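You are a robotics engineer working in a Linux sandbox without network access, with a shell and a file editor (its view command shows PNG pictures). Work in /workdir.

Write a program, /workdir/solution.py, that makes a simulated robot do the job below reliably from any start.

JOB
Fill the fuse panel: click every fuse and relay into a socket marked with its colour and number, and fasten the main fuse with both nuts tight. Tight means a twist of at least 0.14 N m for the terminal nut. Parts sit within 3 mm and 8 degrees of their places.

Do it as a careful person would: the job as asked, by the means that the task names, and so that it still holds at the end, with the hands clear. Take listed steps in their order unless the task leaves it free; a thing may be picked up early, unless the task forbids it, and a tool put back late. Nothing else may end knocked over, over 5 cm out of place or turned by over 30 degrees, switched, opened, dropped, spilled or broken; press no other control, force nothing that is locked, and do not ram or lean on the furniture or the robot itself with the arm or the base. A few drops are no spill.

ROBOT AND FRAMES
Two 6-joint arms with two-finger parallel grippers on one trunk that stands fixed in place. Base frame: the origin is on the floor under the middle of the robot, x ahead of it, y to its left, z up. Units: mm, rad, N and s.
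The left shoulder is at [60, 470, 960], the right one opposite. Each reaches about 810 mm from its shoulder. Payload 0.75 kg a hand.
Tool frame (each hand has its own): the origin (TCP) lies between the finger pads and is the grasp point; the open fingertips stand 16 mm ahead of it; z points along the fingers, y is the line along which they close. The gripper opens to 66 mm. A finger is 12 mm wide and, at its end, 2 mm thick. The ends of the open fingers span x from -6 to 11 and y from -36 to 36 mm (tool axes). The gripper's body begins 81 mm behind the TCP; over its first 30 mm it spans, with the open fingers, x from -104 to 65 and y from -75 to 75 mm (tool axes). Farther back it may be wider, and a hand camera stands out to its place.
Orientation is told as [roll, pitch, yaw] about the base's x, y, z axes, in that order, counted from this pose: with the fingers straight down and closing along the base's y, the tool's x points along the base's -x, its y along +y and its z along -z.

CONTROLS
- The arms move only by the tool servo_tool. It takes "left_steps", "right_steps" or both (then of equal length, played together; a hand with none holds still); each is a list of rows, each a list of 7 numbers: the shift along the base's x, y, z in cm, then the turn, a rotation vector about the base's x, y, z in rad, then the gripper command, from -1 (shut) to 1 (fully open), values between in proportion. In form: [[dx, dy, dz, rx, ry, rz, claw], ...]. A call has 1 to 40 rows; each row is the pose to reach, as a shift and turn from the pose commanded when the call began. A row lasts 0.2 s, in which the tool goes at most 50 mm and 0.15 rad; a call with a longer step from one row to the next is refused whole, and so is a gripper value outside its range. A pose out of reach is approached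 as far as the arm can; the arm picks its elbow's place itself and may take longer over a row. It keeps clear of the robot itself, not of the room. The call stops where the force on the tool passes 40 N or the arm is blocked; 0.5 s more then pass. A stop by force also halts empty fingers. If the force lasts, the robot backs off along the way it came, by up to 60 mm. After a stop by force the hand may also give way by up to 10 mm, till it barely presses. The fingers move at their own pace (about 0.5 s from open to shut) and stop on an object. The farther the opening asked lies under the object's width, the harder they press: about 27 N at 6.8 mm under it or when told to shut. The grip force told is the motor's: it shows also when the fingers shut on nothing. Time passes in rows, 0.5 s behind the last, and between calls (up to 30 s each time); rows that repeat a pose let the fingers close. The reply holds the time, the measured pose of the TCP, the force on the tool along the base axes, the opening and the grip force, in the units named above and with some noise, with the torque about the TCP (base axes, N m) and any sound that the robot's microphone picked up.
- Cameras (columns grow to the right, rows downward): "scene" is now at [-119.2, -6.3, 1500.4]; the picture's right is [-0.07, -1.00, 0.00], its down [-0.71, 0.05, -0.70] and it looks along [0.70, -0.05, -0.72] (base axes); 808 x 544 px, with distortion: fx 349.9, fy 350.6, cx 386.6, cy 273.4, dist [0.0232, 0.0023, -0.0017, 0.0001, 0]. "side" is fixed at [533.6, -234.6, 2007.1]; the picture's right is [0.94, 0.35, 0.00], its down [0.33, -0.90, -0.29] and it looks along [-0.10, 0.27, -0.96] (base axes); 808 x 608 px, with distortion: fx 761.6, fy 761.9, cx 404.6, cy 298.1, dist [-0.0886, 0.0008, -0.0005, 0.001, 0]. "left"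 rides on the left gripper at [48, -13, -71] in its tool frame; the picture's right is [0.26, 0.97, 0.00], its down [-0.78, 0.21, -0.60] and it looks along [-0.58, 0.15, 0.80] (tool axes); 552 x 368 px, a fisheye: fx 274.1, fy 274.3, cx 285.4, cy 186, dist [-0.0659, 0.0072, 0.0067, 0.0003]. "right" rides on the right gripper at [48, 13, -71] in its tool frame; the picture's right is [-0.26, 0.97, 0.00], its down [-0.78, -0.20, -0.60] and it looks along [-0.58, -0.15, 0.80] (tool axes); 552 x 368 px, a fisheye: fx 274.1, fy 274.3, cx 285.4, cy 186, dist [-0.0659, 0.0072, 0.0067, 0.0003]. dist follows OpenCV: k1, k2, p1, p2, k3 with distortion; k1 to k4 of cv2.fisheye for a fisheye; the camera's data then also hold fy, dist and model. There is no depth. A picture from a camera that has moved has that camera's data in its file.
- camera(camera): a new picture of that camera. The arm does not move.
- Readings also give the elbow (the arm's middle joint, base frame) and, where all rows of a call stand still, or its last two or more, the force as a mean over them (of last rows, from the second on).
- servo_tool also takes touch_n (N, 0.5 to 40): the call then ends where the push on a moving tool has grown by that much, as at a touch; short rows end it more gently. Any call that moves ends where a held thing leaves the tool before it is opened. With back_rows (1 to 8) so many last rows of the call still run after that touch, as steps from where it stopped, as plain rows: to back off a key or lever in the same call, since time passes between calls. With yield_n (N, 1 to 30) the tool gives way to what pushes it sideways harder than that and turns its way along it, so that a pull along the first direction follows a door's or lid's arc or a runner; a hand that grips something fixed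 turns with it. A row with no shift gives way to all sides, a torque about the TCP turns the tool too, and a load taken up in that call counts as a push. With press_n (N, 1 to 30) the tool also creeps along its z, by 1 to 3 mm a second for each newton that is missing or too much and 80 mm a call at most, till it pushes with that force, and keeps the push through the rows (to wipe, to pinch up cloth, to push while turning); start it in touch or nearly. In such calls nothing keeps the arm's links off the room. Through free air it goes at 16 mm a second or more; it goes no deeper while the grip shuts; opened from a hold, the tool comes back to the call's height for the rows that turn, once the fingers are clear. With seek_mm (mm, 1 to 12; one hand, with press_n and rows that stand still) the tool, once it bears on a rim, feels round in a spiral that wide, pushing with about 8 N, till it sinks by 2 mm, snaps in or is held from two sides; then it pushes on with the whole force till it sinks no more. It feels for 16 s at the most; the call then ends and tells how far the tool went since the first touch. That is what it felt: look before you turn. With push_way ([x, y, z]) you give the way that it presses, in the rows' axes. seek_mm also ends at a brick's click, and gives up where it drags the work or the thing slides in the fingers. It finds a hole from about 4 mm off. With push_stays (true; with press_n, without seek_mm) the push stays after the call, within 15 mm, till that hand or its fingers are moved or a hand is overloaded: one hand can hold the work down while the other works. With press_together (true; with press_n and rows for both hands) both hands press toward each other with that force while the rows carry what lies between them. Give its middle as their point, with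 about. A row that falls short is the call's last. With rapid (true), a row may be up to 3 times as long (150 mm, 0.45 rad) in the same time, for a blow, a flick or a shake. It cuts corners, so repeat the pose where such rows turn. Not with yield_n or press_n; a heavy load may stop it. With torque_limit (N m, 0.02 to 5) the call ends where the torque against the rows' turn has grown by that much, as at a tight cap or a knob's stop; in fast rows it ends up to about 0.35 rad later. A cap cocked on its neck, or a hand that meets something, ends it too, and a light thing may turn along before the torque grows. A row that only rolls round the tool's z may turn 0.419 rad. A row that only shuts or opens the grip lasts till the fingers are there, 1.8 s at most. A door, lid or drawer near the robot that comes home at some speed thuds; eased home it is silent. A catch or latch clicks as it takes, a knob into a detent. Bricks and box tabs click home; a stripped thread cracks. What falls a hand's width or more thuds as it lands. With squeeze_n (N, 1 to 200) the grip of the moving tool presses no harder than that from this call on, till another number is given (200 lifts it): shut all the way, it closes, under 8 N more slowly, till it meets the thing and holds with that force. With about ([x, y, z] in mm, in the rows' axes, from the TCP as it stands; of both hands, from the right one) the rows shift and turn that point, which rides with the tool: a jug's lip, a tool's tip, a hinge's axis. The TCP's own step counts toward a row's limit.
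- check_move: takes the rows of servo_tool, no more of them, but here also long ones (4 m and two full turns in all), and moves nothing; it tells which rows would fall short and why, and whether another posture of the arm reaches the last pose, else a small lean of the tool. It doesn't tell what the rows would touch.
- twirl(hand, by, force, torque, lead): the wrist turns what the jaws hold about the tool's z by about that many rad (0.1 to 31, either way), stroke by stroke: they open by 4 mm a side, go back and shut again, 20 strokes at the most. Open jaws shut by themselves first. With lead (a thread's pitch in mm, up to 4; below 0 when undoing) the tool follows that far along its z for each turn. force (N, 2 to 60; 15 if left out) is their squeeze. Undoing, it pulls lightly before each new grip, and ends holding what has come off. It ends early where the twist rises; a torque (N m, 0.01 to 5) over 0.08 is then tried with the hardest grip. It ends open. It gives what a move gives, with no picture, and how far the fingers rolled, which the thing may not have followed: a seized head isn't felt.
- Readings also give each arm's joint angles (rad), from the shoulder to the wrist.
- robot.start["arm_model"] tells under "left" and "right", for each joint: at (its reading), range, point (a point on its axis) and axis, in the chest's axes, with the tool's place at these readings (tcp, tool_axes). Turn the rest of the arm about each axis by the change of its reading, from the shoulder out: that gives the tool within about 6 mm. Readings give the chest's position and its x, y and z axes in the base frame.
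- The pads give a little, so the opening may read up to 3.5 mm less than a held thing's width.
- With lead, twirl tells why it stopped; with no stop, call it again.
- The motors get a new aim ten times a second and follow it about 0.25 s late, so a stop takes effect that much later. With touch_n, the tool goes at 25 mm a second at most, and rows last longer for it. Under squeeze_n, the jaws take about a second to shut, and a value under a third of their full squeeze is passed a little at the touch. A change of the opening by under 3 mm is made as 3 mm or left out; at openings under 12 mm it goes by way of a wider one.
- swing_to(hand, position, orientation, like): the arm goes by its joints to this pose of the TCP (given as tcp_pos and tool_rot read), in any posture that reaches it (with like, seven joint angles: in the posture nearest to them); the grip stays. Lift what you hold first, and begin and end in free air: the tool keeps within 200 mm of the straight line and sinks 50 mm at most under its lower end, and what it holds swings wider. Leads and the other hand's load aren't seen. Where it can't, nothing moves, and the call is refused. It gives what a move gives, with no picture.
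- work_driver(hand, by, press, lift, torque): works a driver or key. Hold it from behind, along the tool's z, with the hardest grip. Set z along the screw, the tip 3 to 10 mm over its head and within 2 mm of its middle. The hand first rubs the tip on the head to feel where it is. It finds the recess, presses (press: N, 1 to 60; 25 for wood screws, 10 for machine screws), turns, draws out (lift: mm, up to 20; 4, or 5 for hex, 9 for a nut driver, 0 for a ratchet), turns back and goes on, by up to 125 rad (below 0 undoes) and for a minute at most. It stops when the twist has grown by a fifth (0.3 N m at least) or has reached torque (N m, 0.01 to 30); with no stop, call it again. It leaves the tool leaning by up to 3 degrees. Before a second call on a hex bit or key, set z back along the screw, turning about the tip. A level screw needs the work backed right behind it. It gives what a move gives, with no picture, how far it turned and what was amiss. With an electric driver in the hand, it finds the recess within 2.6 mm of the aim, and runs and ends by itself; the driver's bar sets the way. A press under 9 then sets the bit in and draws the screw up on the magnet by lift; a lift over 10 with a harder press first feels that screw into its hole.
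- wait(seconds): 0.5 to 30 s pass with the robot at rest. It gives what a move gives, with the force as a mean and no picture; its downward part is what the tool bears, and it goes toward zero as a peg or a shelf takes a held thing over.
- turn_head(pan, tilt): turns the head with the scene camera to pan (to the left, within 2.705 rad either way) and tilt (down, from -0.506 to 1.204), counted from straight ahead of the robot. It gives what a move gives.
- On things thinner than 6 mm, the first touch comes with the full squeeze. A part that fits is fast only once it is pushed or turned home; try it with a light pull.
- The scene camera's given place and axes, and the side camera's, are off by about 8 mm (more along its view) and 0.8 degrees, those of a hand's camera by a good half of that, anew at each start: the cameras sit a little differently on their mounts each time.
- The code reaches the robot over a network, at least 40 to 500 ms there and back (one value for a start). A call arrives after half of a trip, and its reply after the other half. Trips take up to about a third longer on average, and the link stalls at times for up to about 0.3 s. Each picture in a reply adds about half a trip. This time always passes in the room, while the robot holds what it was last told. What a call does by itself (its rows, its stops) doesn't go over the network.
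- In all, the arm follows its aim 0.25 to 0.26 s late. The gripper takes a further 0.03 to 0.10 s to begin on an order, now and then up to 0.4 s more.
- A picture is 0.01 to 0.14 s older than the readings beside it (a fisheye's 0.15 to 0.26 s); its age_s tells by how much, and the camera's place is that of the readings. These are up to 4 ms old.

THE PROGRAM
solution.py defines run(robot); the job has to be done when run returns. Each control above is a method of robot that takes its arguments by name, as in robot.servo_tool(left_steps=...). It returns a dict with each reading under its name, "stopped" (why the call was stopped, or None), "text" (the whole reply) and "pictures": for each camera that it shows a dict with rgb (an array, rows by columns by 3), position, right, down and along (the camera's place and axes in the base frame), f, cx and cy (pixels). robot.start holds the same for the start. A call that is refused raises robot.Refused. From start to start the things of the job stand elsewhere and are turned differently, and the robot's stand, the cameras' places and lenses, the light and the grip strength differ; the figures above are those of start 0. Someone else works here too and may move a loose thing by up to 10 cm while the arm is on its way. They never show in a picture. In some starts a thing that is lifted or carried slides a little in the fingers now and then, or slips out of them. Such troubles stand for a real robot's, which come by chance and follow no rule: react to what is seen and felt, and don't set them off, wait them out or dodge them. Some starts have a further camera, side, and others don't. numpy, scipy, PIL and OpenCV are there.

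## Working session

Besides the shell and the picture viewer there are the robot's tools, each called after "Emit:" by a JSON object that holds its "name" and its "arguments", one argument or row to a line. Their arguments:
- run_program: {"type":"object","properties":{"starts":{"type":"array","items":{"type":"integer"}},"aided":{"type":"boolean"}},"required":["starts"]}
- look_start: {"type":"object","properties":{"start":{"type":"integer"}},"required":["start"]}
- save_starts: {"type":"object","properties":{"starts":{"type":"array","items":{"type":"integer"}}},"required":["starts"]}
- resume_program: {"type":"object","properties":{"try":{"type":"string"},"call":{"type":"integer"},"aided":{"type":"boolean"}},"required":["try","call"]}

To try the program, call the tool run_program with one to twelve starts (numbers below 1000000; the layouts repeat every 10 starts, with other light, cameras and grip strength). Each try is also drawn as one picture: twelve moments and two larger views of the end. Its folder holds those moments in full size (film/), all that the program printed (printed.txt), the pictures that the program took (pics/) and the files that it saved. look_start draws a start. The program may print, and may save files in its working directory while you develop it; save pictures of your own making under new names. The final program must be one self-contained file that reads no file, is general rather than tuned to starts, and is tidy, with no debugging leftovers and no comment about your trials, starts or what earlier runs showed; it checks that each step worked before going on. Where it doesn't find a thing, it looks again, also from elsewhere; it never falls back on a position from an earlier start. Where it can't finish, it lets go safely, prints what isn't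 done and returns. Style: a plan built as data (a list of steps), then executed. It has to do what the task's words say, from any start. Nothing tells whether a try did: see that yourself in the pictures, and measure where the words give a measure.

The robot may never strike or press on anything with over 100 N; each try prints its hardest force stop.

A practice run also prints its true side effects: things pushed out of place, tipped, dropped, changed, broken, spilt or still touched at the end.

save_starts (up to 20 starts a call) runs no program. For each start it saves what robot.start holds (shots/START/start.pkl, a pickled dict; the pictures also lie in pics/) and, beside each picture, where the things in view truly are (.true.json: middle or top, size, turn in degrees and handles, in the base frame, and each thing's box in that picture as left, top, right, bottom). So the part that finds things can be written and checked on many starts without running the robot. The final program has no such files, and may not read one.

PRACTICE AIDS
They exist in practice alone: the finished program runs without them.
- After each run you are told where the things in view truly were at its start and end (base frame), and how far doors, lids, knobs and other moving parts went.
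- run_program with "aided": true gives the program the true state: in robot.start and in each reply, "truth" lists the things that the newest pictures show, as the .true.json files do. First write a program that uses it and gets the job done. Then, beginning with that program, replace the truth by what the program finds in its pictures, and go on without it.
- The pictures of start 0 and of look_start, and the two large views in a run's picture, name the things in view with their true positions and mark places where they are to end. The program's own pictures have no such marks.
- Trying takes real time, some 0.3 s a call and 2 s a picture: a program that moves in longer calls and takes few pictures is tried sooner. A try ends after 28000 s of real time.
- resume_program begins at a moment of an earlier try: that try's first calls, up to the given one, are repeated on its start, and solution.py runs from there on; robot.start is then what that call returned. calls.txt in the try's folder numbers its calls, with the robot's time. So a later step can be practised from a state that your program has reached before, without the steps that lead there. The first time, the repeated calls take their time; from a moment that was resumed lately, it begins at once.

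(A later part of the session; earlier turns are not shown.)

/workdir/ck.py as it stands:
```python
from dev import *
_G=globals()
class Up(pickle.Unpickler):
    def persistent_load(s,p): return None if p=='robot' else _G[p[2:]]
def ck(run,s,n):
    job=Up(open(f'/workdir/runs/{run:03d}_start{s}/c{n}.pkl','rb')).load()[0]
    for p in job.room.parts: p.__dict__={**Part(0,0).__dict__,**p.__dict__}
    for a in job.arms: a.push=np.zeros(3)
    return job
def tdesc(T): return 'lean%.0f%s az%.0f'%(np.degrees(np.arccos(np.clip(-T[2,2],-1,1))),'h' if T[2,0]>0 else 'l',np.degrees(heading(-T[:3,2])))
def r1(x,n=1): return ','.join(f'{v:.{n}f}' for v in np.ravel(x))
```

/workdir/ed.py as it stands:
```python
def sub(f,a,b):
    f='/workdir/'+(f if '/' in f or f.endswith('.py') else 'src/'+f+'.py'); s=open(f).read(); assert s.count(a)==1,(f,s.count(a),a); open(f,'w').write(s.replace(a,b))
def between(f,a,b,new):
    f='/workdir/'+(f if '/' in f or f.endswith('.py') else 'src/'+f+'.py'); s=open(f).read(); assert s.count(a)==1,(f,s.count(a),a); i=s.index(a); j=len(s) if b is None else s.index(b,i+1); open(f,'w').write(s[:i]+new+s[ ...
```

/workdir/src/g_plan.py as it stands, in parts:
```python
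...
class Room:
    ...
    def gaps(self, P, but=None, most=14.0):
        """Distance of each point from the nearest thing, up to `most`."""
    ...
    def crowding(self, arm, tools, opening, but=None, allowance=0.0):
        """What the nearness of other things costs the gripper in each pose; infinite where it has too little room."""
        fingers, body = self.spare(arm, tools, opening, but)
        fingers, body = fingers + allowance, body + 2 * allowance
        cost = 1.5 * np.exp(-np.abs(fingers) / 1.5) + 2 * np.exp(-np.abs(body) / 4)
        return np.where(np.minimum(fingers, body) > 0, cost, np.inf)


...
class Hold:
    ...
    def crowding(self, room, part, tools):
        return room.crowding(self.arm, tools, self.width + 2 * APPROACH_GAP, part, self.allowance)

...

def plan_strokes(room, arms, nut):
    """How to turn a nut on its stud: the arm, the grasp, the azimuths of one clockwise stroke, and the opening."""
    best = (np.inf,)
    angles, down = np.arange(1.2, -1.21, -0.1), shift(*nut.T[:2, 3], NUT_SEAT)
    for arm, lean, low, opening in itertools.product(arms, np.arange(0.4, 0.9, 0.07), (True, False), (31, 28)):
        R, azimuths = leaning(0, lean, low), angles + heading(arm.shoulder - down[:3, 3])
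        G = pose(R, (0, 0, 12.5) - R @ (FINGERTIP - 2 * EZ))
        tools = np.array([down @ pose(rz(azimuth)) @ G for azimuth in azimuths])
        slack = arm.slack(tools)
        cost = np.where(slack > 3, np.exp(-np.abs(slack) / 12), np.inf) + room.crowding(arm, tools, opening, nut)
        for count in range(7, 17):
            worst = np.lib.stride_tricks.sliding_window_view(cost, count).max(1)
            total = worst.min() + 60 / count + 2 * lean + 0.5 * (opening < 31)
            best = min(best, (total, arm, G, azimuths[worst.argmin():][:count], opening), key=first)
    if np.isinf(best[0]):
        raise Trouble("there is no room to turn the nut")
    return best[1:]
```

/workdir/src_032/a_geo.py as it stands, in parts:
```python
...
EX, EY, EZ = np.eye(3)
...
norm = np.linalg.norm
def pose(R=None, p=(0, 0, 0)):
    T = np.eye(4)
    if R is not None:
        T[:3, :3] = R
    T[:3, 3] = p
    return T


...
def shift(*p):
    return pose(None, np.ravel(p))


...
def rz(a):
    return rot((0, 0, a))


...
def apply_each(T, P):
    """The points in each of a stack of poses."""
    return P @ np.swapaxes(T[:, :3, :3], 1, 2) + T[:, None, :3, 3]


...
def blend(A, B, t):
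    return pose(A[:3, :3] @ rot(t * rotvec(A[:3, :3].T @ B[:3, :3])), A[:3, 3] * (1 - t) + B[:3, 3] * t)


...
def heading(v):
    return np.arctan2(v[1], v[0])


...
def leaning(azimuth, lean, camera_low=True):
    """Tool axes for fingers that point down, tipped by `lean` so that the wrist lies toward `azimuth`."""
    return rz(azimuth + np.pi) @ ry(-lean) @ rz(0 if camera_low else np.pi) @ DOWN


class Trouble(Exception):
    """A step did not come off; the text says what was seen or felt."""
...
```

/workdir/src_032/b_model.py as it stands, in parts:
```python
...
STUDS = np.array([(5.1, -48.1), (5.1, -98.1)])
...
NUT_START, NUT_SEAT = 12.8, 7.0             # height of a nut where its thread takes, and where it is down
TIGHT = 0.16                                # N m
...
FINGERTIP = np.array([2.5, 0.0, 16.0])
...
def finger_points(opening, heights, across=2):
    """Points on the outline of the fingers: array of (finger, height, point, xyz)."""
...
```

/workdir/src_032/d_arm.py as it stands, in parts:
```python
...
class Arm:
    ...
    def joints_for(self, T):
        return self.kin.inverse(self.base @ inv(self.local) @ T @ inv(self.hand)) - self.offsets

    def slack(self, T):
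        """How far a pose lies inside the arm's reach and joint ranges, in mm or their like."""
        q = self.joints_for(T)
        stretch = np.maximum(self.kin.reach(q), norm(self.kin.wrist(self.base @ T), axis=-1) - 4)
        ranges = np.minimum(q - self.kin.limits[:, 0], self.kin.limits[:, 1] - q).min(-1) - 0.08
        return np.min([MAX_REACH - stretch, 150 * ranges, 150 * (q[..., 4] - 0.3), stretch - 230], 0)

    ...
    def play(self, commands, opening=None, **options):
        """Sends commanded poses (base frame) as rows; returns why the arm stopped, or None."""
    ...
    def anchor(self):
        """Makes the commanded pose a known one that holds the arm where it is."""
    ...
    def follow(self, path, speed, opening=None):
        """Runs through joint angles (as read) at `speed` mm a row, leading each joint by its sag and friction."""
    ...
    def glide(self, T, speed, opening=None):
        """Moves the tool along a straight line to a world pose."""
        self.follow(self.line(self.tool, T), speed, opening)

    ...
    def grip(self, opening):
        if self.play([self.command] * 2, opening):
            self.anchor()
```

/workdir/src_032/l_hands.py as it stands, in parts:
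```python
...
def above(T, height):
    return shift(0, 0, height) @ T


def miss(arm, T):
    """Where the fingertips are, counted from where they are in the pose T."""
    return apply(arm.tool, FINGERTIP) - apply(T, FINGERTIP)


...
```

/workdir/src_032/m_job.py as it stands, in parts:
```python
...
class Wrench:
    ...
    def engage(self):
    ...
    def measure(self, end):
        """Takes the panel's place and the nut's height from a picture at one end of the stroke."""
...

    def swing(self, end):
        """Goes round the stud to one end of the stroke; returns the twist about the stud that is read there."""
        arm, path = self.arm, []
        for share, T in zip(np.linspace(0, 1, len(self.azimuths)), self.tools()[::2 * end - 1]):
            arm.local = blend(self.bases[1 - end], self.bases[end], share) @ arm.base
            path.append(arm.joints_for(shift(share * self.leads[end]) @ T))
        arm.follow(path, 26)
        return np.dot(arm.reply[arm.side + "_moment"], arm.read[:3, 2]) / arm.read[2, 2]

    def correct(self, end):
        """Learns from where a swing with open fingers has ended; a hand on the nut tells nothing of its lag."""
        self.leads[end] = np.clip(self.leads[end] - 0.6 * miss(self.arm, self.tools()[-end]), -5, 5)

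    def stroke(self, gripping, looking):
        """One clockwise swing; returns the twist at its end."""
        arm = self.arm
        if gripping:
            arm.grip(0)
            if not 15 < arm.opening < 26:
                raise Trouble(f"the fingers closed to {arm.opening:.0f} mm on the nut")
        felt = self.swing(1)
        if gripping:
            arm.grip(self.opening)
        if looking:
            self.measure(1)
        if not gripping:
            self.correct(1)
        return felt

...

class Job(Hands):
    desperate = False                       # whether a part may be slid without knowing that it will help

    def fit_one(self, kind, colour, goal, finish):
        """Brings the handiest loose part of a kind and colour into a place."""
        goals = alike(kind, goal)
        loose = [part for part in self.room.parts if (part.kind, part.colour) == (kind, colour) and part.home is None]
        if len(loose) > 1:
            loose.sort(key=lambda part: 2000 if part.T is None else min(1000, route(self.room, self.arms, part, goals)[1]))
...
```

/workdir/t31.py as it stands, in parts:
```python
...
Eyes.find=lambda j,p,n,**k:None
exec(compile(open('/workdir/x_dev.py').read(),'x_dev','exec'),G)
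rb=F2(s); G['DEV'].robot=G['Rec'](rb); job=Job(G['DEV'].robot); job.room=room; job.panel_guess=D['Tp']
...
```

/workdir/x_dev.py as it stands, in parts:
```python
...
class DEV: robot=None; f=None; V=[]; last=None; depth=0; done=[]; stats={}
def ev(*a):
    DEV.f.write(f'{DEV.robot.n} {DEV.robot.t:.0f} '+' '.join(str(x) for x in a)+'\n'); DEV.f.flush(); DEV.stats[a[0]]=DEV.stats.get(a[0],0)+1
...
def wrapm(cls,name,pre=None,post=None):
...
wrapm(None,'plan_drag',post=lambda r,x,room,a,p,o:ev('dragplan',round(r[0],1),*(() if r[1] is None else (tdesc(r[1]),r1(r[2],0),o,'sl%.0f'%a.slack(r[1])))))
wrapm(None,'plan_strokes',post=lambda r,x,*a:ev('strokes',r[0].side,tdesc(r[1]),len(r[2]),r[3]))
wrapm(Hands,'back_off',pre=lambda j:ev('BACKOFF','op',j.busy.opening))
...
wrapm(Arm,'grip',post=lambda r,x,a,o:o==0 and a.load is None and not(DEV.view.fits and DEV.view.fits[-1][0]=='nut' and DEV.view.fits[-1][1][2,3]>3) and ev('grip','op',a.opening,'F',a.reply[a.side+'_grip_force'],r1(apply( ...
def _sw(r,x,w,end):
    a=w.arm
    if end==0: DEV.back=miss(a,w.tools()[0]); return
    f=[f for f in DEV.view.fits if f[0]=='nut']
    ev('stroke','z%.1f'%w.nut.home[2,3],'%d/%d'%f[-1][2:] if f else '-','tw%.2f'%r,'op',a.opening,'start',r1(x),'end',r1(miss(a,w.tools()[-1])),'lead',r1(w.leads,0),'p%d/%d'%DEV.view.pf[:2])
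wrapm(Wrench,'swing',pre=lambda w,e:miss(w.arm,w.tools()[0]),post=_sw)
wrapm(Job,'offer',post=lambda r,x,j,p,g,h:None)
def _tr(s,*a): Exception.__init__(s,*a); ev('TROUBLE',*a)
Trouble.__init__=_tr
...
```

```bash
cd /workdir && sed -n 1,22p src/f_room.py; grep -n "def leaning" -A8 src/*.py; cat > t81.py <<'E'
from ck import *
for run,s,n in ((31,47,1250),(31,53,1167),(30,40,941)):
    job=ck(run,s,n); room=job.room
    nuts=[p for p in room.parts if p.kind=='nut']
    for stud in (0,1):
        for k,p in enumerate(nuts): p.T=p.home=shift(*STUDS[k],NUT_SEAT)
        nut=nuts[stud]; down=nut.home
        for arm in job.arms:
            az=np.arange(1.3,-1.31,-.1)+heading(arm.shoulder-down[:3,3])
            print(s,'stud',stud,arm.side,'az'+' '*9,' '.join('%4.0f'%a for a in np.degrees(az)))
            for lean in np.arange(0.4,0.9,0.07):
              for low in (True,False):
                R=leaning(0,lean,low); G=pose(R,(0,0,12.5)-R@(FINGERTIP-2*EZ)); tools=np.array([down@pose(rz(a))@G for a in az])
                ok=(arm.slack(tools)>3)&np.isfinite(room.crowding(arm,tools,28,nut,1))
                gap=room.gaps(apply_each(tools,finger_points(28,np.arange(16,4,-2.),5).reshape(-1,3)),nut).min(1)
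                if (ok&(gap>1.5)).sum()>3: print('      lean %.2f %d          '%(lean,low),' '.join('%4.1f'%g if o else '   .' for g,o in zip(gap,ok)))
E
python3 t81.py
```

```text
# ----------------------------------------------------------------------------------------------
# Solids: what hides what, what touches what, and which edges show.
# ----------------------------------------------------------------------------------------------

def box_points(low, high, step):
    """Points along the edges of a box."""
    axes = [np.linspace(a, b, max(2, int(np.ceil((b - a) / step)) + 1)) for a, b in zip(low, high)]
    P = np.stack(np.meshgrid(*axes, indexing="ij"), -1).reshape(-1, 3)
    return P[((P == low) | (P == high)).sum(1) >= 2]


HAND_BODY = np.concatenate(
    [box_points(np.array(low), np.array(high), 26) for low, high in (
        ((42, -26, -92), (58, 0, -69)), ((-25, -78, -115), (25, 78, -81)), ((-40, -40, -200), (40, 40, -115)))]
    + [[(66, y, z) for y in (-26, -13, 0) for z in (-84, -105)]]
    + [[(x, y, z) for y in (-22, 0, 22)] for x, z in ((-104, -97), (-112, -119), (-83, -105), (-62, -112))])
FINGER_HEIGHTS = np.array([16.0, 12, 8, 3, -3, -10, -18, -27, -37, -47, -60, -72])


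def hand_points(arm, opening):
    return np.r_[finger_points(opening, FINGER_HEIGHTS, 3).reshape(-1, 3), HAND_BODY * (1, arm.sign, 1)]

src/a_geo.py:107:def leaning(azimuth, lean, camera_low=True):
src/a_geo.py-108-    """Tool axes for fingers that point down, tipped by `lean` so that the wrist lies toward `azimuth`."""
src/a_geo.py-109-    return rz(azimuth + np.pi) @ ry(-lean) @ rz(0 if camera_low else np.pi) @ DOWN
src/a_geo.py-110-
src/a_geo.py-111-
src/a_geo.py-112-class Trouble(Exception):
src/a_geo.py-113-    """A step did not come off; the text says what was seen or felt."""
src/a_geo.py-114-
src/a_geo.py-115-
47 stud 0 left az           212  206  201  195  189  183  178  172  166  160  155  149  143  138  132  126  120  115  109  103   97   92   86   80   75   69   63
      lean 0.40 1              .    .    .    .    .    .    .    .    . -0.3 -0.3  0.7  0.7  1.6  1.8  2.6  2.8  3.7  4.9  6.2  7.6  8.9  8.4  7.0  5.7  4.4  3.3
      lean 0.40 0              .    .    .    .    .    .    .    .    . -0.3 -0.3  0.7    .    .    .  2.6  2.8  3.7  4.9  6.2  7.6  8.9  8.4  7.0  5.7  4.4  3.3
      lean 0.47 1              .    .    .    .    .    .    .    .    . -0.4 -0.4  0.7  0.7  1.6  2.0  2.7  3.2  4.0  5.1  6.4  7.7  9.1  8.5  7.2  5.9  4.7  3.6
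      lean 0.47 0              .    .    .    .    .    .    .    .    . -0.4 -0.4  0.7  0.7    .    .  2.7  3.2  4.0  5.1  6.4  7.7  9.1  8.5  7.2  5.9  4.7  3.6
      lean 0.54 1              .    .    .    .    .    .    .    .    . -0.5 -0.5  0.5  0.8  1.6  2.2  2.8  3.6  4.3  5.4  6.6  7.9  9.2  8.7  7.4  6.1  4.9  4.0
      lean 0.54 0              .    .    .    .    .    .    .    .    . -0.5 -0.5  0.5  0.8    .  2.2  2.8  3.6  4.3  5.4  6.6  7.9  9.2  8.7  7.4  6.1  4.9  4.0
      lean 0.61 1              .    .    .    .    .    .    .    .    . -0.6 -0.6  0.4  0.9  1.5  2.4  3.0  3.9  4.6  5.7  6.9  8.1  9.4  8.9  7.6  6.4  5.2  4.3
      lean 0.61 0              .    .    .    .    .    .    .    .    . -0.6 -0.6  0.4  0.9    .  2.4  3.0  3.9  4.6  5.7  6.9  8.1  9.4  8.9  7.6  6.4  5.2  4.3
      lean 0.68 1              .    .    .    .    .    .    .    .    . -0.8 -0.6  0.2    .    .    .  3.2  4.1  5.0  6.0  7.1  8.4  9.7  9.1  7.9  6.7  5.6  4.7
      lean 0.68 0              .    .    .    .    .    .    .    .    . -0.8 -0.6  0.2    .    .    .  3.2  4.1  5.0  6.0  7.1  8.4  9.7  9.1  7.9  6.7  5.6  4.7
      lean 0.75 1              .    .    .    .    .    .    .    .    .    . -0.7    .    .    .    .    .  4.3  5.4  6.3  7.4  8.6  9.7  9.4  8.2  7.0  5.9  5.0
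      lean 0.75 0              .    .    .    .    .    .    .    .    .    . -0.7    .    .    .    .    .  4.3  5.4  6.3  7.4  8.6  9.7  9.4  8.2  7.0  5.9  5.0
      lean 0.82 1              .    .    .    .    .    .    .    .    .    . -0.7    .    .    .    .    .    .  5.6  6.6  7.7  8.9  9.5  9.5  8.5  7.3  6.3  5.1
      lean 0.89 1              .    .    .    .    .    .    .    .    .    . -0.7    .    .    .    .    .  4.6  5.8  7.0  8.1  9.2  9.5  9.4  8.8  7.6  6.5  5.3
47 stud 0 right az           -53  -59  -64  -70  -76  -82  -87  -93  -99 -104 -110 -116 -122 -127 -133 -139 -145 -150 -156 -162 -168 -173 -179 -185 -190 -196 -202
      lean 0.61 0              .    .    .    .    .    .    .    .  5.4  4.1  2.9  1.7    .    .    . -0.8    .    .    .    .    .    .    .    .    .    .    .
      lean 0.68 1              .    .    .    .    .    .    .  7.1  5.8  4.5  3.2  2.2  0.8  0.4 -0.3 -0.9    .    .    .    .    .    .    .    .    .    .    .
      lean 0.68 0              .    .    .    .    .    .    .  6.4  5.1  3.9  2.6  1.5  0.5    . -0.5 -1.1    .    .    .    .    .    .    .    .    .    .    .
      lean 0.75 1              .    .    .    .    .    .    .  6.9  5.5  4.3  3.0  1.9  0.8 -0.0 -0.1 -1.2    .    .    .    .    .    .    .    .    .    .    .
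      lean 0.75 0              .    .    .    .    .    .  6.3  6.2  4.9  3.7  2.5  1.3  0.5    .    .    .    .    .    .    .    .    .    .    .    .    .    .
      lean 0.82 1              .    .    .    .    .    .  6.7  6.6  5.3  4.0  2.9  1.6  0.7    .    .    .    .    .    .    .    .    .    .    .    .    .    .
      lean 0.82 0              .    .    .    .    .    .  6.2  6.1  4.8  3.5  2.2  1.0    .    .    .    .    .    .    .    .    .    .    .    .    .    .    .
      lean 0.89 1              .    .    .    .    .  5.2  6.4  6.4  5.1  3.8  2.6    .    .    .    .    .    .    .    .    .    .    .    .    .    .    .    .
      lean 0.89 0              .    .    .    .    .  4.7  6.0  5.9  4.6  3.2    .    .    .    .    .    .    .    .    .    .    .    .    .    .    .    .    .
47 stud 1 left az           209  203  197  191  186  180  174  168  163  157  151  146  140  134  128  123  117  111  105  100   94   88   83   77   71   65   60
      lean 0.40 1              .    . -0.5    .    .    .    .    .    .    .    .    .    . -0.5  0.4  1.1  2.5  3.7  5.1  6.5  7.9  8.4  7.1  5.6  4.3    .    .
      lean 0.40 0              .    . -0.5    .    .    .    .    .    .    .    .    .    .    .    .  0.8  2.2  3.3  4.6  6.0  7.3  7.8  6.5  5.1  3.8    .    .
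      lean 0.47 1              .    . -0.6    .    .    .    .    .    .    .    .    .    . -0.3  0.0  1.1  2.3  3.6  5.0  6.3  7.6  8.2  6.8  5.5  4.1    .    .
      lean 0.47 0              . -0.4 -0.6    .    .    .    .    .    .    .    .    .    .    .    .  0.9  1.9  3.1  4.5  5.6  7.0  7.5  6.2  4.9  3.6    .    .
      lean 0.54 1              . -0.5 -0.8    .    .    .    .    .    .    .    .    . -1.0 -0.3  0.0  1.3  2.1  3.4  4.7  6.0  7.4  8.0  6.6  5.2  4.0  2.6    .
      lean 0.54 0              . -0.5 -0.8    .    .    .    .    .    .    .    .    . -1.0    .    .  0.9  1.6  2.9  4.1  5.4  6.8  7.3  5.9  4.6  3.5  2.1    .
      lean 0.61 1              . -0.6    .    .    .    .    .    .    .    .    .    . -0.8 -0.6  0.2  0.9  2.0  3.3  4.5  5.8  7.2  7.7  6.4  5.0  3.7  2.5    .
      lean 0.61 0              . -0.6    .    .    .    .    .    .    .    .    .    . -0.8    . -0.0  0.5  1.5  2.7  3.8  5.2  6.5  7.0  5.7  4.4  3.1  2.1    .
      lean 0.68 1              . -0.6    .    .    .    .    .    .    .    .    .    . -0.9 -0.4  0.4  0.6  1.9  3.0  4.3  5.6  6.9  7.4  6.1  4.8  3.5  2.4    .
      lean 0.68 0              . -0.6    .    .    .    .    .    .    .    .    .    . -1.1    . -0.0  0.2  1.4  2.4  3.7  4.9  6.2  6.7  5.4  4.2  2.9  1.8    .
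      lean 0.75 1              . -0.7    .    .    .    .    .    .    .    .    .    .    .    .    .  0.6  1.7  2.8  4.1  5.3  6.6  7.2  5.8  4.6  3.3  2.1    .
      lean 0.75 0              . -0.7    .    .    .    .    .    .    .    .    .    .    .    .    .    .  1.0  2.3  3.5  4.7  6.0  6.6  5.2  4.0  2.8  1.5    .
      lean 0.82 1              . -0.7    .    .    .    .    .    .    .    .    .    .    .    .    .    .  1.4  2.7  3.8  5.0  6.4  6.9  5.6  4.3  3.1  1.9    .
      lean 0.89 1              . -0.9    .    .    .    .    .    .    .    .    .    .    .    .    .    .  1.3  2.4  3.6  4.9  6.1  6.7  5.4  4.1  2.9  1.7    .
47 stud 1 right az           -56  -61  -67  -73  -79  -84  -90  -96 -101 -107 -113 -119 -124 -130 -136 -142 -147 -153 -159 -164 -170 -176 -182 -187 -193 -199 -205
      lean 0.40 1              .    .    .    .    .    .    .    .  6.6  5.3  4.1  3.1  2.6  2.0  1.6  0.9  0.7 -0.0    .    .    .    .    .    .    .    .    .
      lean 0.40 0              .    .    .    .    .    .    .  8.0  6.6  5.3  4.1  3.1    .    .    .  0.9  0.7 -0.0 -0.3 -0.8    .    .    .    .    .    .    .
      lean 0.47 1              .    .    .    .    .    .  9.5  8.1  6.8  5.5  4.3  3.4  3.0  2.2  1.9  0.9  0.7 -0.2 -0.4 -0.9    .    .    .    .    .    .    .
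      lean 0.47 0              .    .    .    .    .    .  9.5  8.1  6.8  5.5  4.3  3.4    .    .    .  0.9  0.7 -0.2 -0.4 -0.9    .    .    .    .    .    .    .
      lean 0.54 1              .    .    .    .    .  8.3  9.6  8.3  7.0  5.7  4.6  3.8  3.1  2.3  2.0  0.9  0.8 -0.4 -0.5    .    .    .    .    .    .    .    .
      lean 0.54 0              .    .    .    .    .  8.3  9.6  8.3  7.0  5.7  4.6  3.8    .    .    .  0.9  0.8 -0.4 -0.5    .    .    .    .    .    .    .    .
      lean 0.61 1              .    .    .    .  7.2  8.5  9.8  8.5  7.2  6.0  4.9  4.1  3.3  2.5  1.9  0.9  0.8 -0.6 -0.6    .    .    .    .    .    .    .    .
      lean 0.61 0              .    .    .    .  7.2  8.5  9.8  8.5  7.2  6.0  4.9  4.1  3.3    .  1.9  0.9  0.8 -0.6 -0.6    .    .    .    .    .    .    .    .
      lean 0.68 1              .    .    .    .  7.5  8.7  9.8  8.8  7.5  6.3  5.3  4.5  3.4  2.7  1.8  1.0  0.6 -0.6 -0.6    .    .    .    .    .    .    .    .
      lean 0.68 0              .    .    .    .  7.5  8.7  9.8  8.8  7.5  6.3  5.3  4.5  3.4    .  1.8  1.0  0.6 -0.6 -0.6    .    .    .    .    .    .    .    .
      lean 0.75 1              .    .    .  6.6  7.8  9.0  9.7  9.0  7.8  6.6  5.6  4.6  3.6    .  1.8  1.1  0.4 -0.7 -0.7    .    .    .    .    .    .    .    .
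      lean 0.75 0              .    .    .  6.6  7.8  9.0  9.7  9.0  7.8  6.6  5.6  4.6    .    .  1.8  1.1  0.4 -0.7 -0.7    .    .    .    .    .    .    .    .
      lean 0.82 1              .    .    .  7.0  8.1  9.3  9.6  9.3  8.1  7.0  6.0    .    .    .    .    .  0.2 -0.7 -1.0    .    .    .    .    .    .    .    .
      lean 0.82 0              .    .    .  7.0  8.1  9.3  9.6  9.3  8.1  7.0  6.0    .    .    .    .    .  0.2 -0.7 -1.0    .    .    .    .    .    .    .    .
      lean 0.89 1              .    .    .  7.3  8.4  9.3  9.5  9.4  8.4  7.3    .    .    .    .    .    .  0.0 -0.7    .    .    .    .    .    .    .    .    .
      lean 0.89 0              .    .    .  7.3  8.4  9.3  9.5  9.4  8.4  7.3    .    .    .    .    .    .  0.0 -0.7    .    .    .    .    .    .    .    .    .
53 stud 0 left az           211  205  200  194  188  182  177  171  165  159  154  148  142  137  131  125  119  114  108  102   96   91   85   79   74   68   62
      lean 0.75 1              .    .    .    .    .    .    .    .    . -0.8 -0.7  0.2  1.0  1.7  2.8  3.5  4.5  5.5    .    .    .    .    .    .    .    .    .
      lean 0.75 0              .    .    .    .    .    .    .    .    . -0.8 -0.7  0.2  1.0    .  2.8  3.5  4.5  5.5    .    .    .    .    .    .    .    .    .
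      lean 0.82 1              .    .    .    .    .    .    .    .    .    . -0.7  0.0  1.1  1.7  2.8  3.7  4.7  5.8  6.8    .    .    .    .    .    .    .    .
      lean 0.89 1              .    .    .    .    .    .    .    .    .    . -0.7 -0.2    .    .    .  3.9  4.8  6.0  7.2  8.3    .    .    .    .    .    .    .
53 stud 0 right az           -65  -71  -76  -82  -88  -93  -99 -105 -111 -116 -122 -128 -134 -139 -145 -151 -156 -162 -168 -174 -179 -185 -191 -197 -202 -208 -214
53 stud 1 left az           208  203  197  191  185  180  174  168  162  157  151  145  140  134  128  122  117  111  105   99   94   88   82   76   71   65   59
53 stud 1 right az           -68  -74  -80  -85  -91  -97 -102 -108 -114 -120 -125 -131 -137 -143 -148 -154 -160 -165 -171 -177 -183 -188 -194 -200 -206 -211 -217
      lean 0.47 1              .    .    .    .    .    .    .    .    .  3.3  2.8  2.1  1.8  0.8  0.7 -0.4 -0.4    .    .    .    .    .    .    .    .    .    .
      lean 0.47 0              .    .    .    .    .    .    .    .  4.1  3.3  2.8  2.1    .    .    . -0.4 -0.4    .    .    .    .    .    .    .    .    .    .
      lean 0.54 1              .    .    .    .    .    .    .  5.5  4.4  3.6  3.0  2.3  1.7  0.8  0.7 -0.5 -0.5    .    .    .    .    .    .    .    .    .    .
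      lean 0.54 0              .    .    .    .    .    .    .  5.5  4.4  3.6  3.0  2.3  1.7    .    . -0.5 -0.5    .    .    .    .    .    .    .    .    .    .
      lean 0.61 1              .    .    .    .    .    .  7.0  5.8  4.8  4.0  3.1  2.5  1.7  0.9  0.5 -0.6 -0.6    .    .    .    .    .    .    .    .    .    .
      lean 0.61 0              .    .    .    .    .    .  7.0  5.8  4.8  4.0  3.1  2.5  1.7    .    . -0.6 -0.6    .    .    .    .    .    .    .    .    .    .
      lean 0.68 1              .    .    .    .    .  8.5  7.3  6.1  5.1  4.3  3.3  2.7  1.6  0.9  0.3 -0.6 -0.6    .    .    .    .    .    .    .    .    .    .
      lean 0.68 0              .    .    .    .    .  8.5  7.3  6.1  5.1  4.3  3.3  2.7  1.6    .  0.3 -0.6 -0.6    .    .    .    .    .    .    .    .    .    .
      lean 0.75 1              .    .    .    .    .  8.8  7.6  6.4  5.5  4.4  3.4  2.7  1.6  1.0  0.2 -0.7 -0.9    .    .    .    .    .    .    .    .    .    .
      lean 0.75 0              .    .    .    .  9.7  8.8  7.6  6.4  5.5  4.4  3.4  2.7  1.6    .  0.2 -0.7 -0.9    .    .    .    .    .    .    .    .    .    .
      lean 0.82 1              .    .    .    .  9.6  9.1  7.9  6.8  5.8  4.6  3.6  2.7    .    .    . -0.7    .    .    .    .    .    .    .    .    .    .    .
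      lean 0.82 0              .    .    .    .  9.6  9.1  7.9  6.8  5.8  4.6  3.6  2.7    .    .    . -0.7    .    .    .    .    .    .    .    .    .    .    .
      lean 0.89 1              .    .    .    .  9.5  9.3  8.2  7.1  5.9  4.8  3.8    .    .    .    .    .    .    .    .    .    .    .    .    .    .    .    .
      lean 0.89 0              .    .    .    .  9.5  9.3  8.2  7.1  5.9  4.8  3.8    .    .    .    .    .    .    .    .    .    .    .    .    .    .    .    .
40 stud 0 left az           212  206  201  195  189  183  178  172  166  161  155  149  143  138  132  126  120  115  109  103   97   92   86   80   75   69   63
      lean 0.40 1              .    .    .    .    .    .    .    .    . -0.3 -0.3  0.7  0.7  1.6  1.8  2.6  2.8  3.7  4.9  6.2    .    .    .    .    .    .    .
      lean 0.40 0              .    .    .    .    .    .    .    .    . -0.3 -0.3  0.7    .    .    .  2.6  2.8  3.7  4.9  6.2  7.6    .    .    .    .    .    .
      lean 0.47 1              .    .    .    .    .    .    .    .    . -0.4 -0.4  0.7  0.7  1.6  2.0  2.7  3.2  4.0  5.1  6.4  7.7  9.1    .    .    .    .    .
      lean 0.47 0              .    .    .    .    .    .    .    .    . -0.4 -0.4  0.7    .    .    .  2.7  3.2  4.0  5.1  6.4  7.7  9.1    .    .    .    .    .
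      lean 0.54 1              .    .    .    .    .    .    .    .    . -0.5 -0.5  0.5  0.8  1.6  2.2  2.8  3.6  4.3  5.4  6.6  7.9  9.2  8.7    .    .    .    .
      lean 0.54 0              .    .    .    .    .    .    .    .    . -0.5 -0.5  0.5    .    .  2.2  2.8  3.6  4.3  5.4  6.6  7.9  9.2  8.7    .    .    .    .
      lean 0.61 1              .    .    .    .    .    .    .    .    . -0.6 -0.6  0.3  0.9  1.5  2.4  3.0  3.9  4.6  5.7  6.8  8.1  9.4  8.9    .    .    .    .
      lean 0.61 0              .    .    .    .    .    .    .    .    . -0.6 -0.6  0.3  0.9    .  2.4  3.0  3.9  4.6  5.7  6.8  8.1  9.4  8.9    .    .    .    .
      lean 0.68 1              .    .    .    .    .    .    .    .    . -0.8 -0.6  0.2  0.9  1.5  2.6  3.2  4.1  5.0  6.0  7.1  8.4  9.7  9.2  7.9    .    .    .
      lean 0.68 0              .    .    .    .    .    .    .    .    . -0.8 -0.6  0.2  0.9    .  2.6  3.2  4.1  5.0  6.0  7.1  8.4  9.7  9.2  7.9    .    .    .
      lean 0.75 1              .    .    .    .    .    .    .    .    .    . -0.7 -0.0  1.0  1.5  2.6  3.3  4.3  5.4  6.3  7.4  8.6  9.7  9.4  8.2    .    .    .
      lean 0.75 0              .    .    .    .    .    .    .    .    .    . -0.7 -0.0    .    .    .  3.3  4.3  5.4  6.3  7.4  8.6  9.7  9.4  8.2    .    .    .
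      lean 0.82 1              .    .    .    .    .    .    .    .    .    . -0.7    .    .    .    .    .  4.5  5.6  6.6  7.7  8.9  9.5  9.5  8.5    .    .    .
      lean 0.89 1              .    .    .    .    .    .    .    .    .    . -0.7    .    .    .    .    .  4.6  5.8  7.0  8.1  9.2  9.5  9.4  8.8  7.6    .    .
40 stud 0 right az           -59  -65  -71  -76  -82  -88  -94  -99 -105 -111 -116 -122 -128 -134 -139 -145 -151 -157 -162 -168 -174 -179 -185 -191 -197 -202 -208
      lean 0.75 1              .    .    .    .    .    .    .  5.4  4.2  2.9  1.8  0.7 -0.0 -0.2 -1.2    .    .    .    .    .    .    .    .    .    .    .    .
      lean 0.82 1              .    .    .    .    .    .  6.5  5.2  3.9  2.8  1.5  0.7    .    .    .    .    .    .    .    .    .    .    .    .    .    .    .
      lean 0.82 0              .    .    .    .    .    .  6.0  4.6  3.4  2.1  0.9 -0.0    .    .    .    .    .    .    .    .    .    .    .    .    .    .    .
      lean 0.89 1              .    .    .    .    .    .  6.3  5.0  3.7  2.5  1.4  0.2    .    .    .    .    .    .    .    .    .    .    .    .    .    .    .
40 stud 1 left az           209  203  197  192  186  180  175  169  163  157  152  146  140  134  129  123  117  112  106  100   94   89   83   77   71   66   60
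      lean 0.61 1              .    .    .    .    .    .    .    .    .    .    .    . -0.8 -0.6  0.1  0.9  1.9  3.2  4.4  5.7    .    .    .    .    .    .    .
      lean 0.68 1              .    .    .    .    .    .    .    .    .    .    .    . -0.9 -0.5  0.3  0.6  1.9  2.9  4.2  5.5  6.8    .    .    .    .    .    .
      lean 0.68 0              .    .    .    .    .    .    .    .    .    .    .    . -1.1    . -0.0  0.2  1.3  2.4  3.6  4.9  6.1    .    .    .    .    .    .
      lean 0.75 1              .    .    .    .    .    .    .    .    .    .    .    . -1.2 -0.3 -0.0  0.5  1.6  2.7  4.0  5.2  6.5  7.3    .    .    .    .    .
      lean 0.75 0              .    .    .    .    .    .    .    .    .    .    .    .    .    .    .  0.3  1.0  2.2  3.4  4.6  5.9  6.7    .    .    .    .    .
      lean 0.82 1              .    .    .    .    .    .    .    .    .    .    .    .    .    .    .  0.6  1.4  2.6  3.7  5.0  6.4  7.0    .    .    .    .    .
      lean 0.89 1              .    .    .    .    .    .    .    .    .    .    .    .    .    .    .    .  1.3  2.3  3.5  4.8  6.1  6.8    .    .    .    .    .
40 stud 1 right az           -62  -68  -74  -79  -85  -91  -97 -102 -108 -114 -119 -125 -131 -137 -142 -148 -154 -160 -165 -171 -177 -182 -188 -194 -200 -205 -211
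      lean 0.40 1              .    .    .    .    .    .    .    .    .    .  3.0  2.6  1.9  1.6  0.8  0.7 -0.2    .    .    .    .    .    .    .    .    .    .
      lean 0.47 1              .    .    .    .    .    .    .  6.6  5.3  4.2  3.3  2.9  2.1  1.8  0.8  0.7 -0.4 -0.4    .    .    .    .    .    .    .    .    .
      lean 0.47 0              .    .    .    .    .    .    .  6.6  5.3  4.2  3.3  2.9    .    .    .  0.7 -0.4 -0.4    .    .    .    .    .    .    .    .    .
      lean 0.54 1              .    .    .    .    .    .  8.1  6.8  5.6  4.5  3.7  3.0  2.3  1.8  0.8  0.7 -0.5 -0.5    .    .    .    .    .    .    .    .    .
      lean 0.54 0              .    .    .    .    .    .  8.1  6.8  5.6  4.5  3.7  3.0    .    .  0.8  0.7 -0.5 -0.5    .    .    .    .    .    .    .    .    .
      lean 0.61 1              .    .    .    .    .  9.7  8.3  7.1  5.9  4.8  4.0  3.1  2.5  1.7  0.9  0.6 -0.6 -0.6    .    .    .    .    .    .    .    .    .
      lean 0.61 0              .    .    .    .    .  9.7  8.3  7.1  5.9  4.8  4.0  3.1    .    .  0.9  0.6 -0.6 -0.6    .    .    .    .    .    .    .    .    .
      lean 0.68 1              .    .    .    .  8.9  9.8  8.6  7.3  6.2  5.1  4.3  3.3  2.7  1.7  0.9  0.4 -0.6 -0.6    .    .    .    .    .    .    .    .    .
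      lean 0.68 0              .    .    .    .  8.9  9.8  8.6  7.3  6.2  5.1  4.3  3.3  2.7    .  0.9  0.4 -0.6 -0.6    .    .    .    .    .    .    .    .    .
      lean 0.75 1              .    .    .    .  9.2  9.7  8.8  7.6  6.5  5.5  4.5  3.5  2.8  1.7  1.0  0.2 -0.7 -0.9    .    .    .    .    .    .    .    .    .
      lean 0.75 0              .    .    .    .  9.2  9.7  8.8  7.6  6.5  5.5  4.5  3.5  2.8    .  1.0  0.2 -0.7 -0.9    .    .    .    .    .    .    .    .    .
      lean 0.82 1              .    .    .    .  9.5  9.6  9.1  7.9  6.8  5.8  4.6  3.7    .    .    .  0.0 -0.7    .    .    .    .    .    .    .    .    .    .
      lean 0.82 0              .    .    .    .  9.5  9.6  9.1  7.9  6.8  5.8  4.6  3.7    .    .    .  0.0 -0.7    .    .    .    .    .    .    .    .    .    .
      lean 0.89 1              .    .    .  8.6  9.4  9.5  9.3  8.3  7.2  6.0  4.8    .    .    .    .    . -0.7    .    .    .    .    .    .    .    .    .    .
      lean 0.89 0              .    .    .  8.6  9.4  9.5  9.3  8.3  7.2  6.0  4.8    .    .    .    .    . -0.7    .    .    .    .    .    .    .    .    .    .
```

```bash
cd /workdir && python3 - <<'E'
from ed import *
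between('src/g_plan.py','def plan_strokes',None,'''def plan_strokes(room, arms, nut):
    """How to turn a nut on its stud: the arm, the grasp, the azimuths of one clockwise stroke, and the opening."""
    best = (np.inf,)
    angles, down = np.arange(1.3, -1.31, -0.1), shift(*nut.T[:2, 3], NUT_SEAT)
    for arm, lean, low, opening in itertools.product(arms, np.arange(0.4, 0.9, 0.07), (True, False), (31, 28)):
        R, azimuths = leaning(0, lean, low), angles + heading(arm.shoulder - down[:3, 3])
        G = pose(R, (0, 0, 12.5) - R @ (FINGERTIP - 2 * EZ))
        tools = np.array([down @ pose(rz(azimuth)) @ G for azimuth in azimuths])
        slack = arm.slack(tools)
        gap = room.gaps(apply_each(tools, finger_points(opening, np.arange(16.0, 4, -2), 5).reshape(-1, 3)), nut).min(1)
        cost = np.where(slack > 3, np.exp(-np.abs(slack) / 12), np.inf) + room.crowding(arm, tools, opening, nut)
        cost += 12 / (1 + np.exp(3 * (gap - 1.7)))
        for count in range(4, 17):
            worst = np.lib.stride_tricks.sliding_window_view(cost, count).max(1)
            total = worst.min() + 60 / count + 2 * lean + 0.5 * (opening < 31)
            best = min(best, (total, arm, G, azimuths[worst.argmin():][:count], opening), key=first)
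    if np.isinf(best[0]):
        raise Trouble("there is no room to turn the nut")
    return best[1:]


''')
between('src/m_job.py','    def swing(self, end):','    def correct(','''    def swing(self, end):
        """Goes round the stud to one end of the stroke."""
        arm, path = self.arm, []
        for share, T in zip(np.linspace(0, 1, len(self.azimuths)), self.tools()[::2 * end - 1]):
            arm.local = blend(self.bases[1 - end], self.bases[end], share) @ arm.base
            path.append(arm.joints_for(shift(share * self.leads[end]) @ T))
        arm.follow(path, 26)

    def strain(self):
        """Rolls the hand a little farther, so that shut fingers slip on a nut that is fast; returns the twist read."""
        arm = self.arm
        if arm.play([arm.command @ pose(rz(angle)) for angle in (0.02, 0.04)]):
            arm.anchor()
            raise Trouble("the fingers have come off the nut")
        return -np.dot(arm.reply[arm.side + "_moment"], arm.read[:3, 2])

''')
between('src/m_job.py','    def stroke(self, gripping','class Job(','''    def stroke(self, gripping, feeling, looking):
        """One clockwise swing and the way back; returns the twist at its end, if that is felt for."""
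        arm = self.arm
        if gripping:
            arm.grip(0)
            if not 15 < arm.opening < 26:
                raise Trouble(f"the fingers closed to {arm.opening:.0f} mm on the nut")
        self.swing(1)
        felt = self.strain() if feeling else None
        if gripping:
            arm.grip(self.opening)
        if looking:
            self.measure(1)
        if not gripping:
            self.correct(1)
        self.swing(0)
        if looking:
            self.measure(0)
        self.correct(0)
        return felt

    def tighten(self):
        """Turns the nut down, and goes on for a full turn till the fingers slip; returns the twist that it bears."""
        self.engage()
        idle, borne = [], []
        sink = abs(self.azimuths[-1] - self.azimuths[0]) / (2 * np.pi)
        for count in range(int((self.nut.home[2, 3] - NUT_SEAT + 4) / sink) + 8):
            if count < 3 or norm(miss(self.arm, self.tools()[0])) > 3:
                idle.append(self.stroke(False, True, True))
                continue
            down = self.nut.home[2, 3] < NUT_SEAT + 0.6
            felt = self.stroke(True, down, count % round(0.5 + 0.25 / sink) == 0)
            borne += [felt] * down
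            if len(borne) * sink > 1.1 and (twist_felt := np.median(borne[-5:]) - np.median(idle)) > TIGHT:
                self.arm.glide(above(self.arm.tool, 25), 8)
                return twist_felt
        raise Trouble("the nut does not come tight")


''')
sub('src/m_job.py','borne += [felt] * down','borne += [felt] if down else []')
between('x_dev.py','def _sw(r,x,w,end):',"wrapm(Job,'offer'",'''def _sw(r,x,w,end):
    if end==1: DEV.sw=(x,miss(w.arm,w.tools()[-1]),w.arm.opening,np.dot(w.arm.reply[w.arm.side+"_moment"],w.arm.read[:3,2])/w.arm.read[2,2])
def _st(r,x,w,g,fe,lo):
    f=[f for f in DEV.view.fits if f[0]=='nut']; x,e,op,tw=DEV.sw
    ev('stroke','z%.1f'%w.nut.home[2,3],'%d/%d'%f[-1][2:] if f else '-','tw%.2f'%tw,'op',op,'start',r1(x),'end',r1(e),'lead',r1(w.leads,0),'p%d/%d'%DEV.view.pf[:2],'' if r is None else 'roll %.2f'%r)
wrapm(Wrench,'swing',pre=lambda w,e:miss(w.arm,w.tools()[0]),post=_sw)
wrapm(Wrench,'stroke',post=_st)
''')
sub('x_dev.py',"tdesc(r[1]),len(r[2]),r[3]))","tdesc(r[1]),len(r[2]),r[3],r1(np.degrees(r[2][[0,-1]]),0)))")
E
./mk.sh src/*.py x_dev.py k.py; cat > t77.py <<'E'
from ck import *
for run,s,n in ((31,47,1250),(31,53,1167),(30,40,941)):
    job=ck(run,s,n); nuts=[p for p in job.room.parts if p.kind=='nut']
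    for k,p in enumerate(nuts): p.T=p.home=shift(*STUDS[k],NUT_SEAT)
    for nut in nuts:
        arm,G,az,op=plan_strokes(job.room,job.arms,nut)
        down=shift(*nut.home[:2,3],NUT_SEAT); tools=np.array([down@pose(rz(a))@G for a in az])
        print(s,arm.side,tdesc(G),op,np.degrees(az).round(0))
        for o in (op,):
            P=apply_each(tools,finger_points(o,np.arange(16,-10,-1.),7).reshape(-1,3)); print('  ',o,job.room.gaps(P,nut).min(1).round(1))
        print('   slack',arm.slack(tools).round(0))
E
python3 t77.py; cat t31.py | head -70
```

```text
47 left lean27l az-0 31 [126. 120. 115. 109. 103.  97.  92.  86.  80.  75.  69.  63.]
   31 [ 2.8  3.7  4.6  5.8  7.2  8.6 10.   9.4  8.   6.7  5.4  4.2]
   slack [56. 60. 66. 73. 74. 71. 67. 62. 54. 45. 36. 27.]
47 left lean31l az-0 31 [117. 111. 105. 100.  94.  88.  83.  77.  71.  65.]
   31 [3.2 4.5 5.8 7.1 8.5 9.1 7.7 6.3 5.  3.7]
   slack [57. 64. 63. 60. 53. 45. 36. 26. 16.  6.]
53 left lean47l az-0 31 [131. 125. 119. 114. 108.]
   31 [2.8 3.9 5.1 6.2 7.4]
   slack [16. 23. 23. 17.  9.]
53 right lean43h az-0 31 [ -91.  -97. -102. -108. -114. -120. -125. -131.]
   31 [10.7  9.6  8.3  7.1  6.   4.8  3.7  2.7]
   slack [ 4. 17. 28. 39. 45. 46. 33. 23.]
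40 left lean39l az-0 31 [132. 126. 120. 115. 109. 103.  97.  92.  86.  80.]
   31 [ 2.4  3.5  4.4  5.5  6.6  7.8  9.2 10.5 10.   8.7]
   slack [24. 29. 37. 47. 54. 50. 41. 31. 20.  8.]
40 right lean39l az-0 31 [ -85.  -91.  -97. -102. -108. -114. -119. -125. -131.]
   31 [ 9.8 10.8  9.4  8.1  6.8  5.7  4.6  3.6  2.6]
   slack [ 4. 16. 26. 36. 44. 50. 45. 37. 32.]
# executor flow with fake robot and mocked vision
from t20 import *
from fake import Fake
import dev,os
s=int(sys.argv[1]); D,S,room=full(s); os.makedirs('/tmp/fk',exist_ok=True); os.chdir('/tmp/fk')
G=dev.__dict__
class F2(Fake):
    Refused=ValueError
    def servo_tool(s,**k):
        r=Fake.servo_tool(s,**k)
        for a in job.arms:
            if a.side+'_steps' in k and a.claw==-1: r[a.side+'_opening']=s.st[a.side+'_opening']=(a.load.width if a.load else W[0])-1.2; r[a.side+'_moment']=[0,0,.3*any(p.kind=='nut' and p.home is not None and p.T[2,3]<7.3 and norm(p.T[:2,3]-apply(a.tool,FINGERTIP)[:2])<9 for p in job.room.parts)]
            if 'press_n' in k and a.load:
                g=GOAL[0]@inv(a.load.H); s.T[a.side]=a.kin.forward(a.joints_for(g)); r=s.rep(); r['heard']='snap'
        return r
    def swing_to(s,**k): return s.rep()
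W=[20];GOAL=[None]
G['fit_part']=lambda kind,T,*a,**k:((shift(0,0,-.4)@T if kind=='nut' and T[2,3]>7 and len(a)>3 and a[3] is NUT_DOUBT else T),Fit(np.eye(4),np.eye(6),100,100))
G['fit_held']=lambda p,v,*a:(v.tool@p.H,Fit(np.eye(4),np.eye(6),100,100)); G['upside_down']=lambda *a:False
G['fit_panel']=lambda *a,**k:Fit(np.eye(4),np.eye(6),300,300)
Arm.lead=lambda s,q,w:0*q; Arm.learn=lambda s,w:None
_p=Hands.pick
def pk(j,p,l): W[0]=l.width; _p(j,p,l); W[0]=20
Hands.pick=pk
_q=Job.press
def pr(j,p,g,*a,**k): GOAL[0]=g; return _q(j,p,g,*a,**k)
Job.press=pr
Eyes.find=lambda j,p,n,**k:None
exec(compile(open('/workdir/x_dev.py').read(),'x_dev','exec'),G)
rb=F2(s); G['DEV'].robot=G['Rec'](rb); job=Job(G['DEV'].robot); job.room=room; job.panel_guess=D['Tp']
for a in job.arms:
    st=D['arms'][a.side]
    for k in('base','offsets','hand','mount'): setattr(a,k,getattr(st,k))
G['DEV'].done=[st[0] for _,stage in PLAN[:4] for st in stage]
def mk(r):
    job.robot=r
    for a in job.arms: a.robot=r
    return job
G['Job']=mk; G['checkpoint']=lambda j:None
G['run'](rb)
```

```bash
cd /workdir && python3 - <<'E'
from ed import *
sub('src/g_plan.py','cost = np.where(slack > 3, np.exp(-np.abs(slack) / 12), np.inf) + room','cost = np.where(slack > 3, 2 * np.exp(-np.abs(slack) / 9), np.inf) + room')
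sub('src/g_plan.py','2 * lean + 0.5 * (opening < 31)','2 * lean + 0.5 * (opening < 31) + 0.7 * (not low)')
E
./mk.sh src/*.py x_dev.py k.py; python3 t77.py | grep lean; time python3 t31.py 1; grep -c stroke /tmp/fk/ev.txt; tail -22 /tmp/fk/ev.txt | cut -c1-150
```

```text
47 left lean27l az-0 31 [126. 120. 115. 109. 103.  97.  92.  86.  80.  75.  69.  63.]
47 right lean39l az-0 31 [ -79.  -84.  -90.  -96. -101. -107. -113. -119. -124. -130.]
53 left lean47l az-0 31 [131. 125. 119. 114. 108.]
53 right lean47l az-0 31 [ -91.  -97. -102. -108. -114. -120. -125. -131.]
40 left lean39l az-0 31 [132. 126. 120. 115. 109. 103.  97.  92.  86.  80.]
40 right lean43l az-0 31 [ -85.  -91.  -97. -102. -108. -114. -119. -125. -131.]
Nut 1 is down, and holds against 0.27 N m.
Nut 2 is down, and holds against 0.26 N m.
328 MB 26 steps 1397 s 24 real {'press': 20}
47
628 1211 stroke z11.0 100/100 tw0.00 op 31.0 start 0.0,0.0,0.1 end -0.1,0.0,-0.3 lead -0,-0,-0,-0,0,-0 p300/300 roll 0.00
632 1219 stroke z11.0 100/100 tw-0.00 op 18.8 start 0.0,0.0,0.0 end -0.1,0.0,-0.3 lead -0,-0,-0,-0,0,-0 p300/300 
638 1228 stroke z10.4 100/100 tw-0.00 op 18.8 start -0.0,-0.0,-0.3 end -0.1,0.0,-0.3 lead -0,-0,-0,-0,0,-0 p300/300 
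642 1236 stroke z10.4 100/100 tw-0.00 op 18.8 start -0.0,0.0,0.2 end -0.1,0.0,-0.3 lead -0,-0,-0,-0,0,-0 p300/300 
648 1245 stroke z9.8 100/100 tw-0.00 op 18.8 start 0.0,0.0,-0.2 end -0.1,0.0,-0.3 lead -0,-0,-0,-0,0,-0 p300/300 
652 1253 stroke z9.8 100/100 tw-0.00 op 18.8 start -0.0,-0.0,0.2 end -0.1,0.0,-0.3 lead -0,-0,-0,-0,0,-0 p300/300 
658 1261 stroke z9.2 100/100 tw-0.00 op 18.8 start 0.0,-0.0,-0.2 end -0.1,0.0,-0.3 lead -0,-0,-0,-0,0,-0 p300/300 
662 1270 stroke z9.2 100/100 tw-0.00 op 18.8 start 0.0,0.0,0.2 end -0.1,0.0,-0.3 lead -0,-0,-0,-0,0,-0 p300/300 
668 1278 stroke z8.6 100/100 tw-0.00 op 18.8 start -0.0,0.0,-0.2 end -0.1,0.0,-0.3 lead -0,-0,-0,-0,0,-0 p300/300 
672 1287 stroke z8.6 100/100 tw-0.00 op 18.8 start 0.0,0.0,0.2 end -0.1,0.0,-0.3 lead -0,-0,-0,-0,0,-0 p300/300 
678 1295 stroke z8.0 100/100 tw-0.00 op 18.8 start -0.0,-0.0,-0.2 end -0.1,0.0,-0.3 lead -0,-0,-0,-0,0,-0 p300/300 
682 1303 stroke z8.0 100/100 tw-0.00 op 18.8 start 0.0,-0.0,0.2 end -0.1,0.0,-0.3 lead -0,-0,-0,-0,0,-0 p300/300 
688 1312 stroke z7.4 100/100 tw-0.00 op 18.8 start -0.0,0.0,-0.2 end -0.1,0.0,-0.3 lead -0,-0,-0,-0,0,-0 p300/300 
693 1322 stroke z7.4 100/100 tw-0.00 op 18.8 start 0.0,-0.0,0.2 end -0.1,0.0,-0.3 lead -0,-0,-0,-0,0,-0 p300/300 roll -0.00
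700 1331 stroke z6.8 100/100 tw-0.00 op 18.8 start -0.0,-0.0,-0.2 end -0.1,0.0,-0.3 lead -0,-0,-0,-0,0,-0 p300/300 roll -0.00
705 1341 stroke z6.8 100/100 tw0.30 op 18.8 start 0.0,0.0,0.2 end -0.1,0.0,-0.3 lead -0,-0,-0,-0,0,-0 p300/300 roll 0.27
712 1351 stroke z6.8 100/100 tw0.30 op 18.8 start 0.0,-0.0,-0.2 end -0.1,0.0,-0.3 lead -0,-0,-0,-0,0,-0 p300/300 roll 0.27
717 1361 stroke z6.8 100/100 tw0.30 op 18.8 start -0.0,0.0,-0.1 end -0.1,0.0,-0.3 lead -0,-0,-0,-0,0,-0 p300/300 roll 0.27
724 1371 stroke z6.8 100/100 tw0.30 op 18.8 start 0.0,0.0,-0.0 end -0.1,0.0,-0.3 lead -0,-0,-0,-0,0,-0 p300/300 roll 0.27
729 1380 stroke z6.8 100/100 tw0.30 op 18.8 start -0.0,0.0,-0.0 end -0.1,0.0,-0.3 lead -0,-0,-0,-0,0,-0 p300/300 roll 0.27
736 1390 stroke z6.8 100/100 tw0.30 op 18.8 start -0.0,0.0,-0.0 end -0.1,0.0,-0.3 lead -0,-0,-0,-0,0,-0 p300/300 roll 0.27
737 1393 STEP clear the hands away
real	0m24.532s
user	0m29.087s
sys	0m0.535s
```

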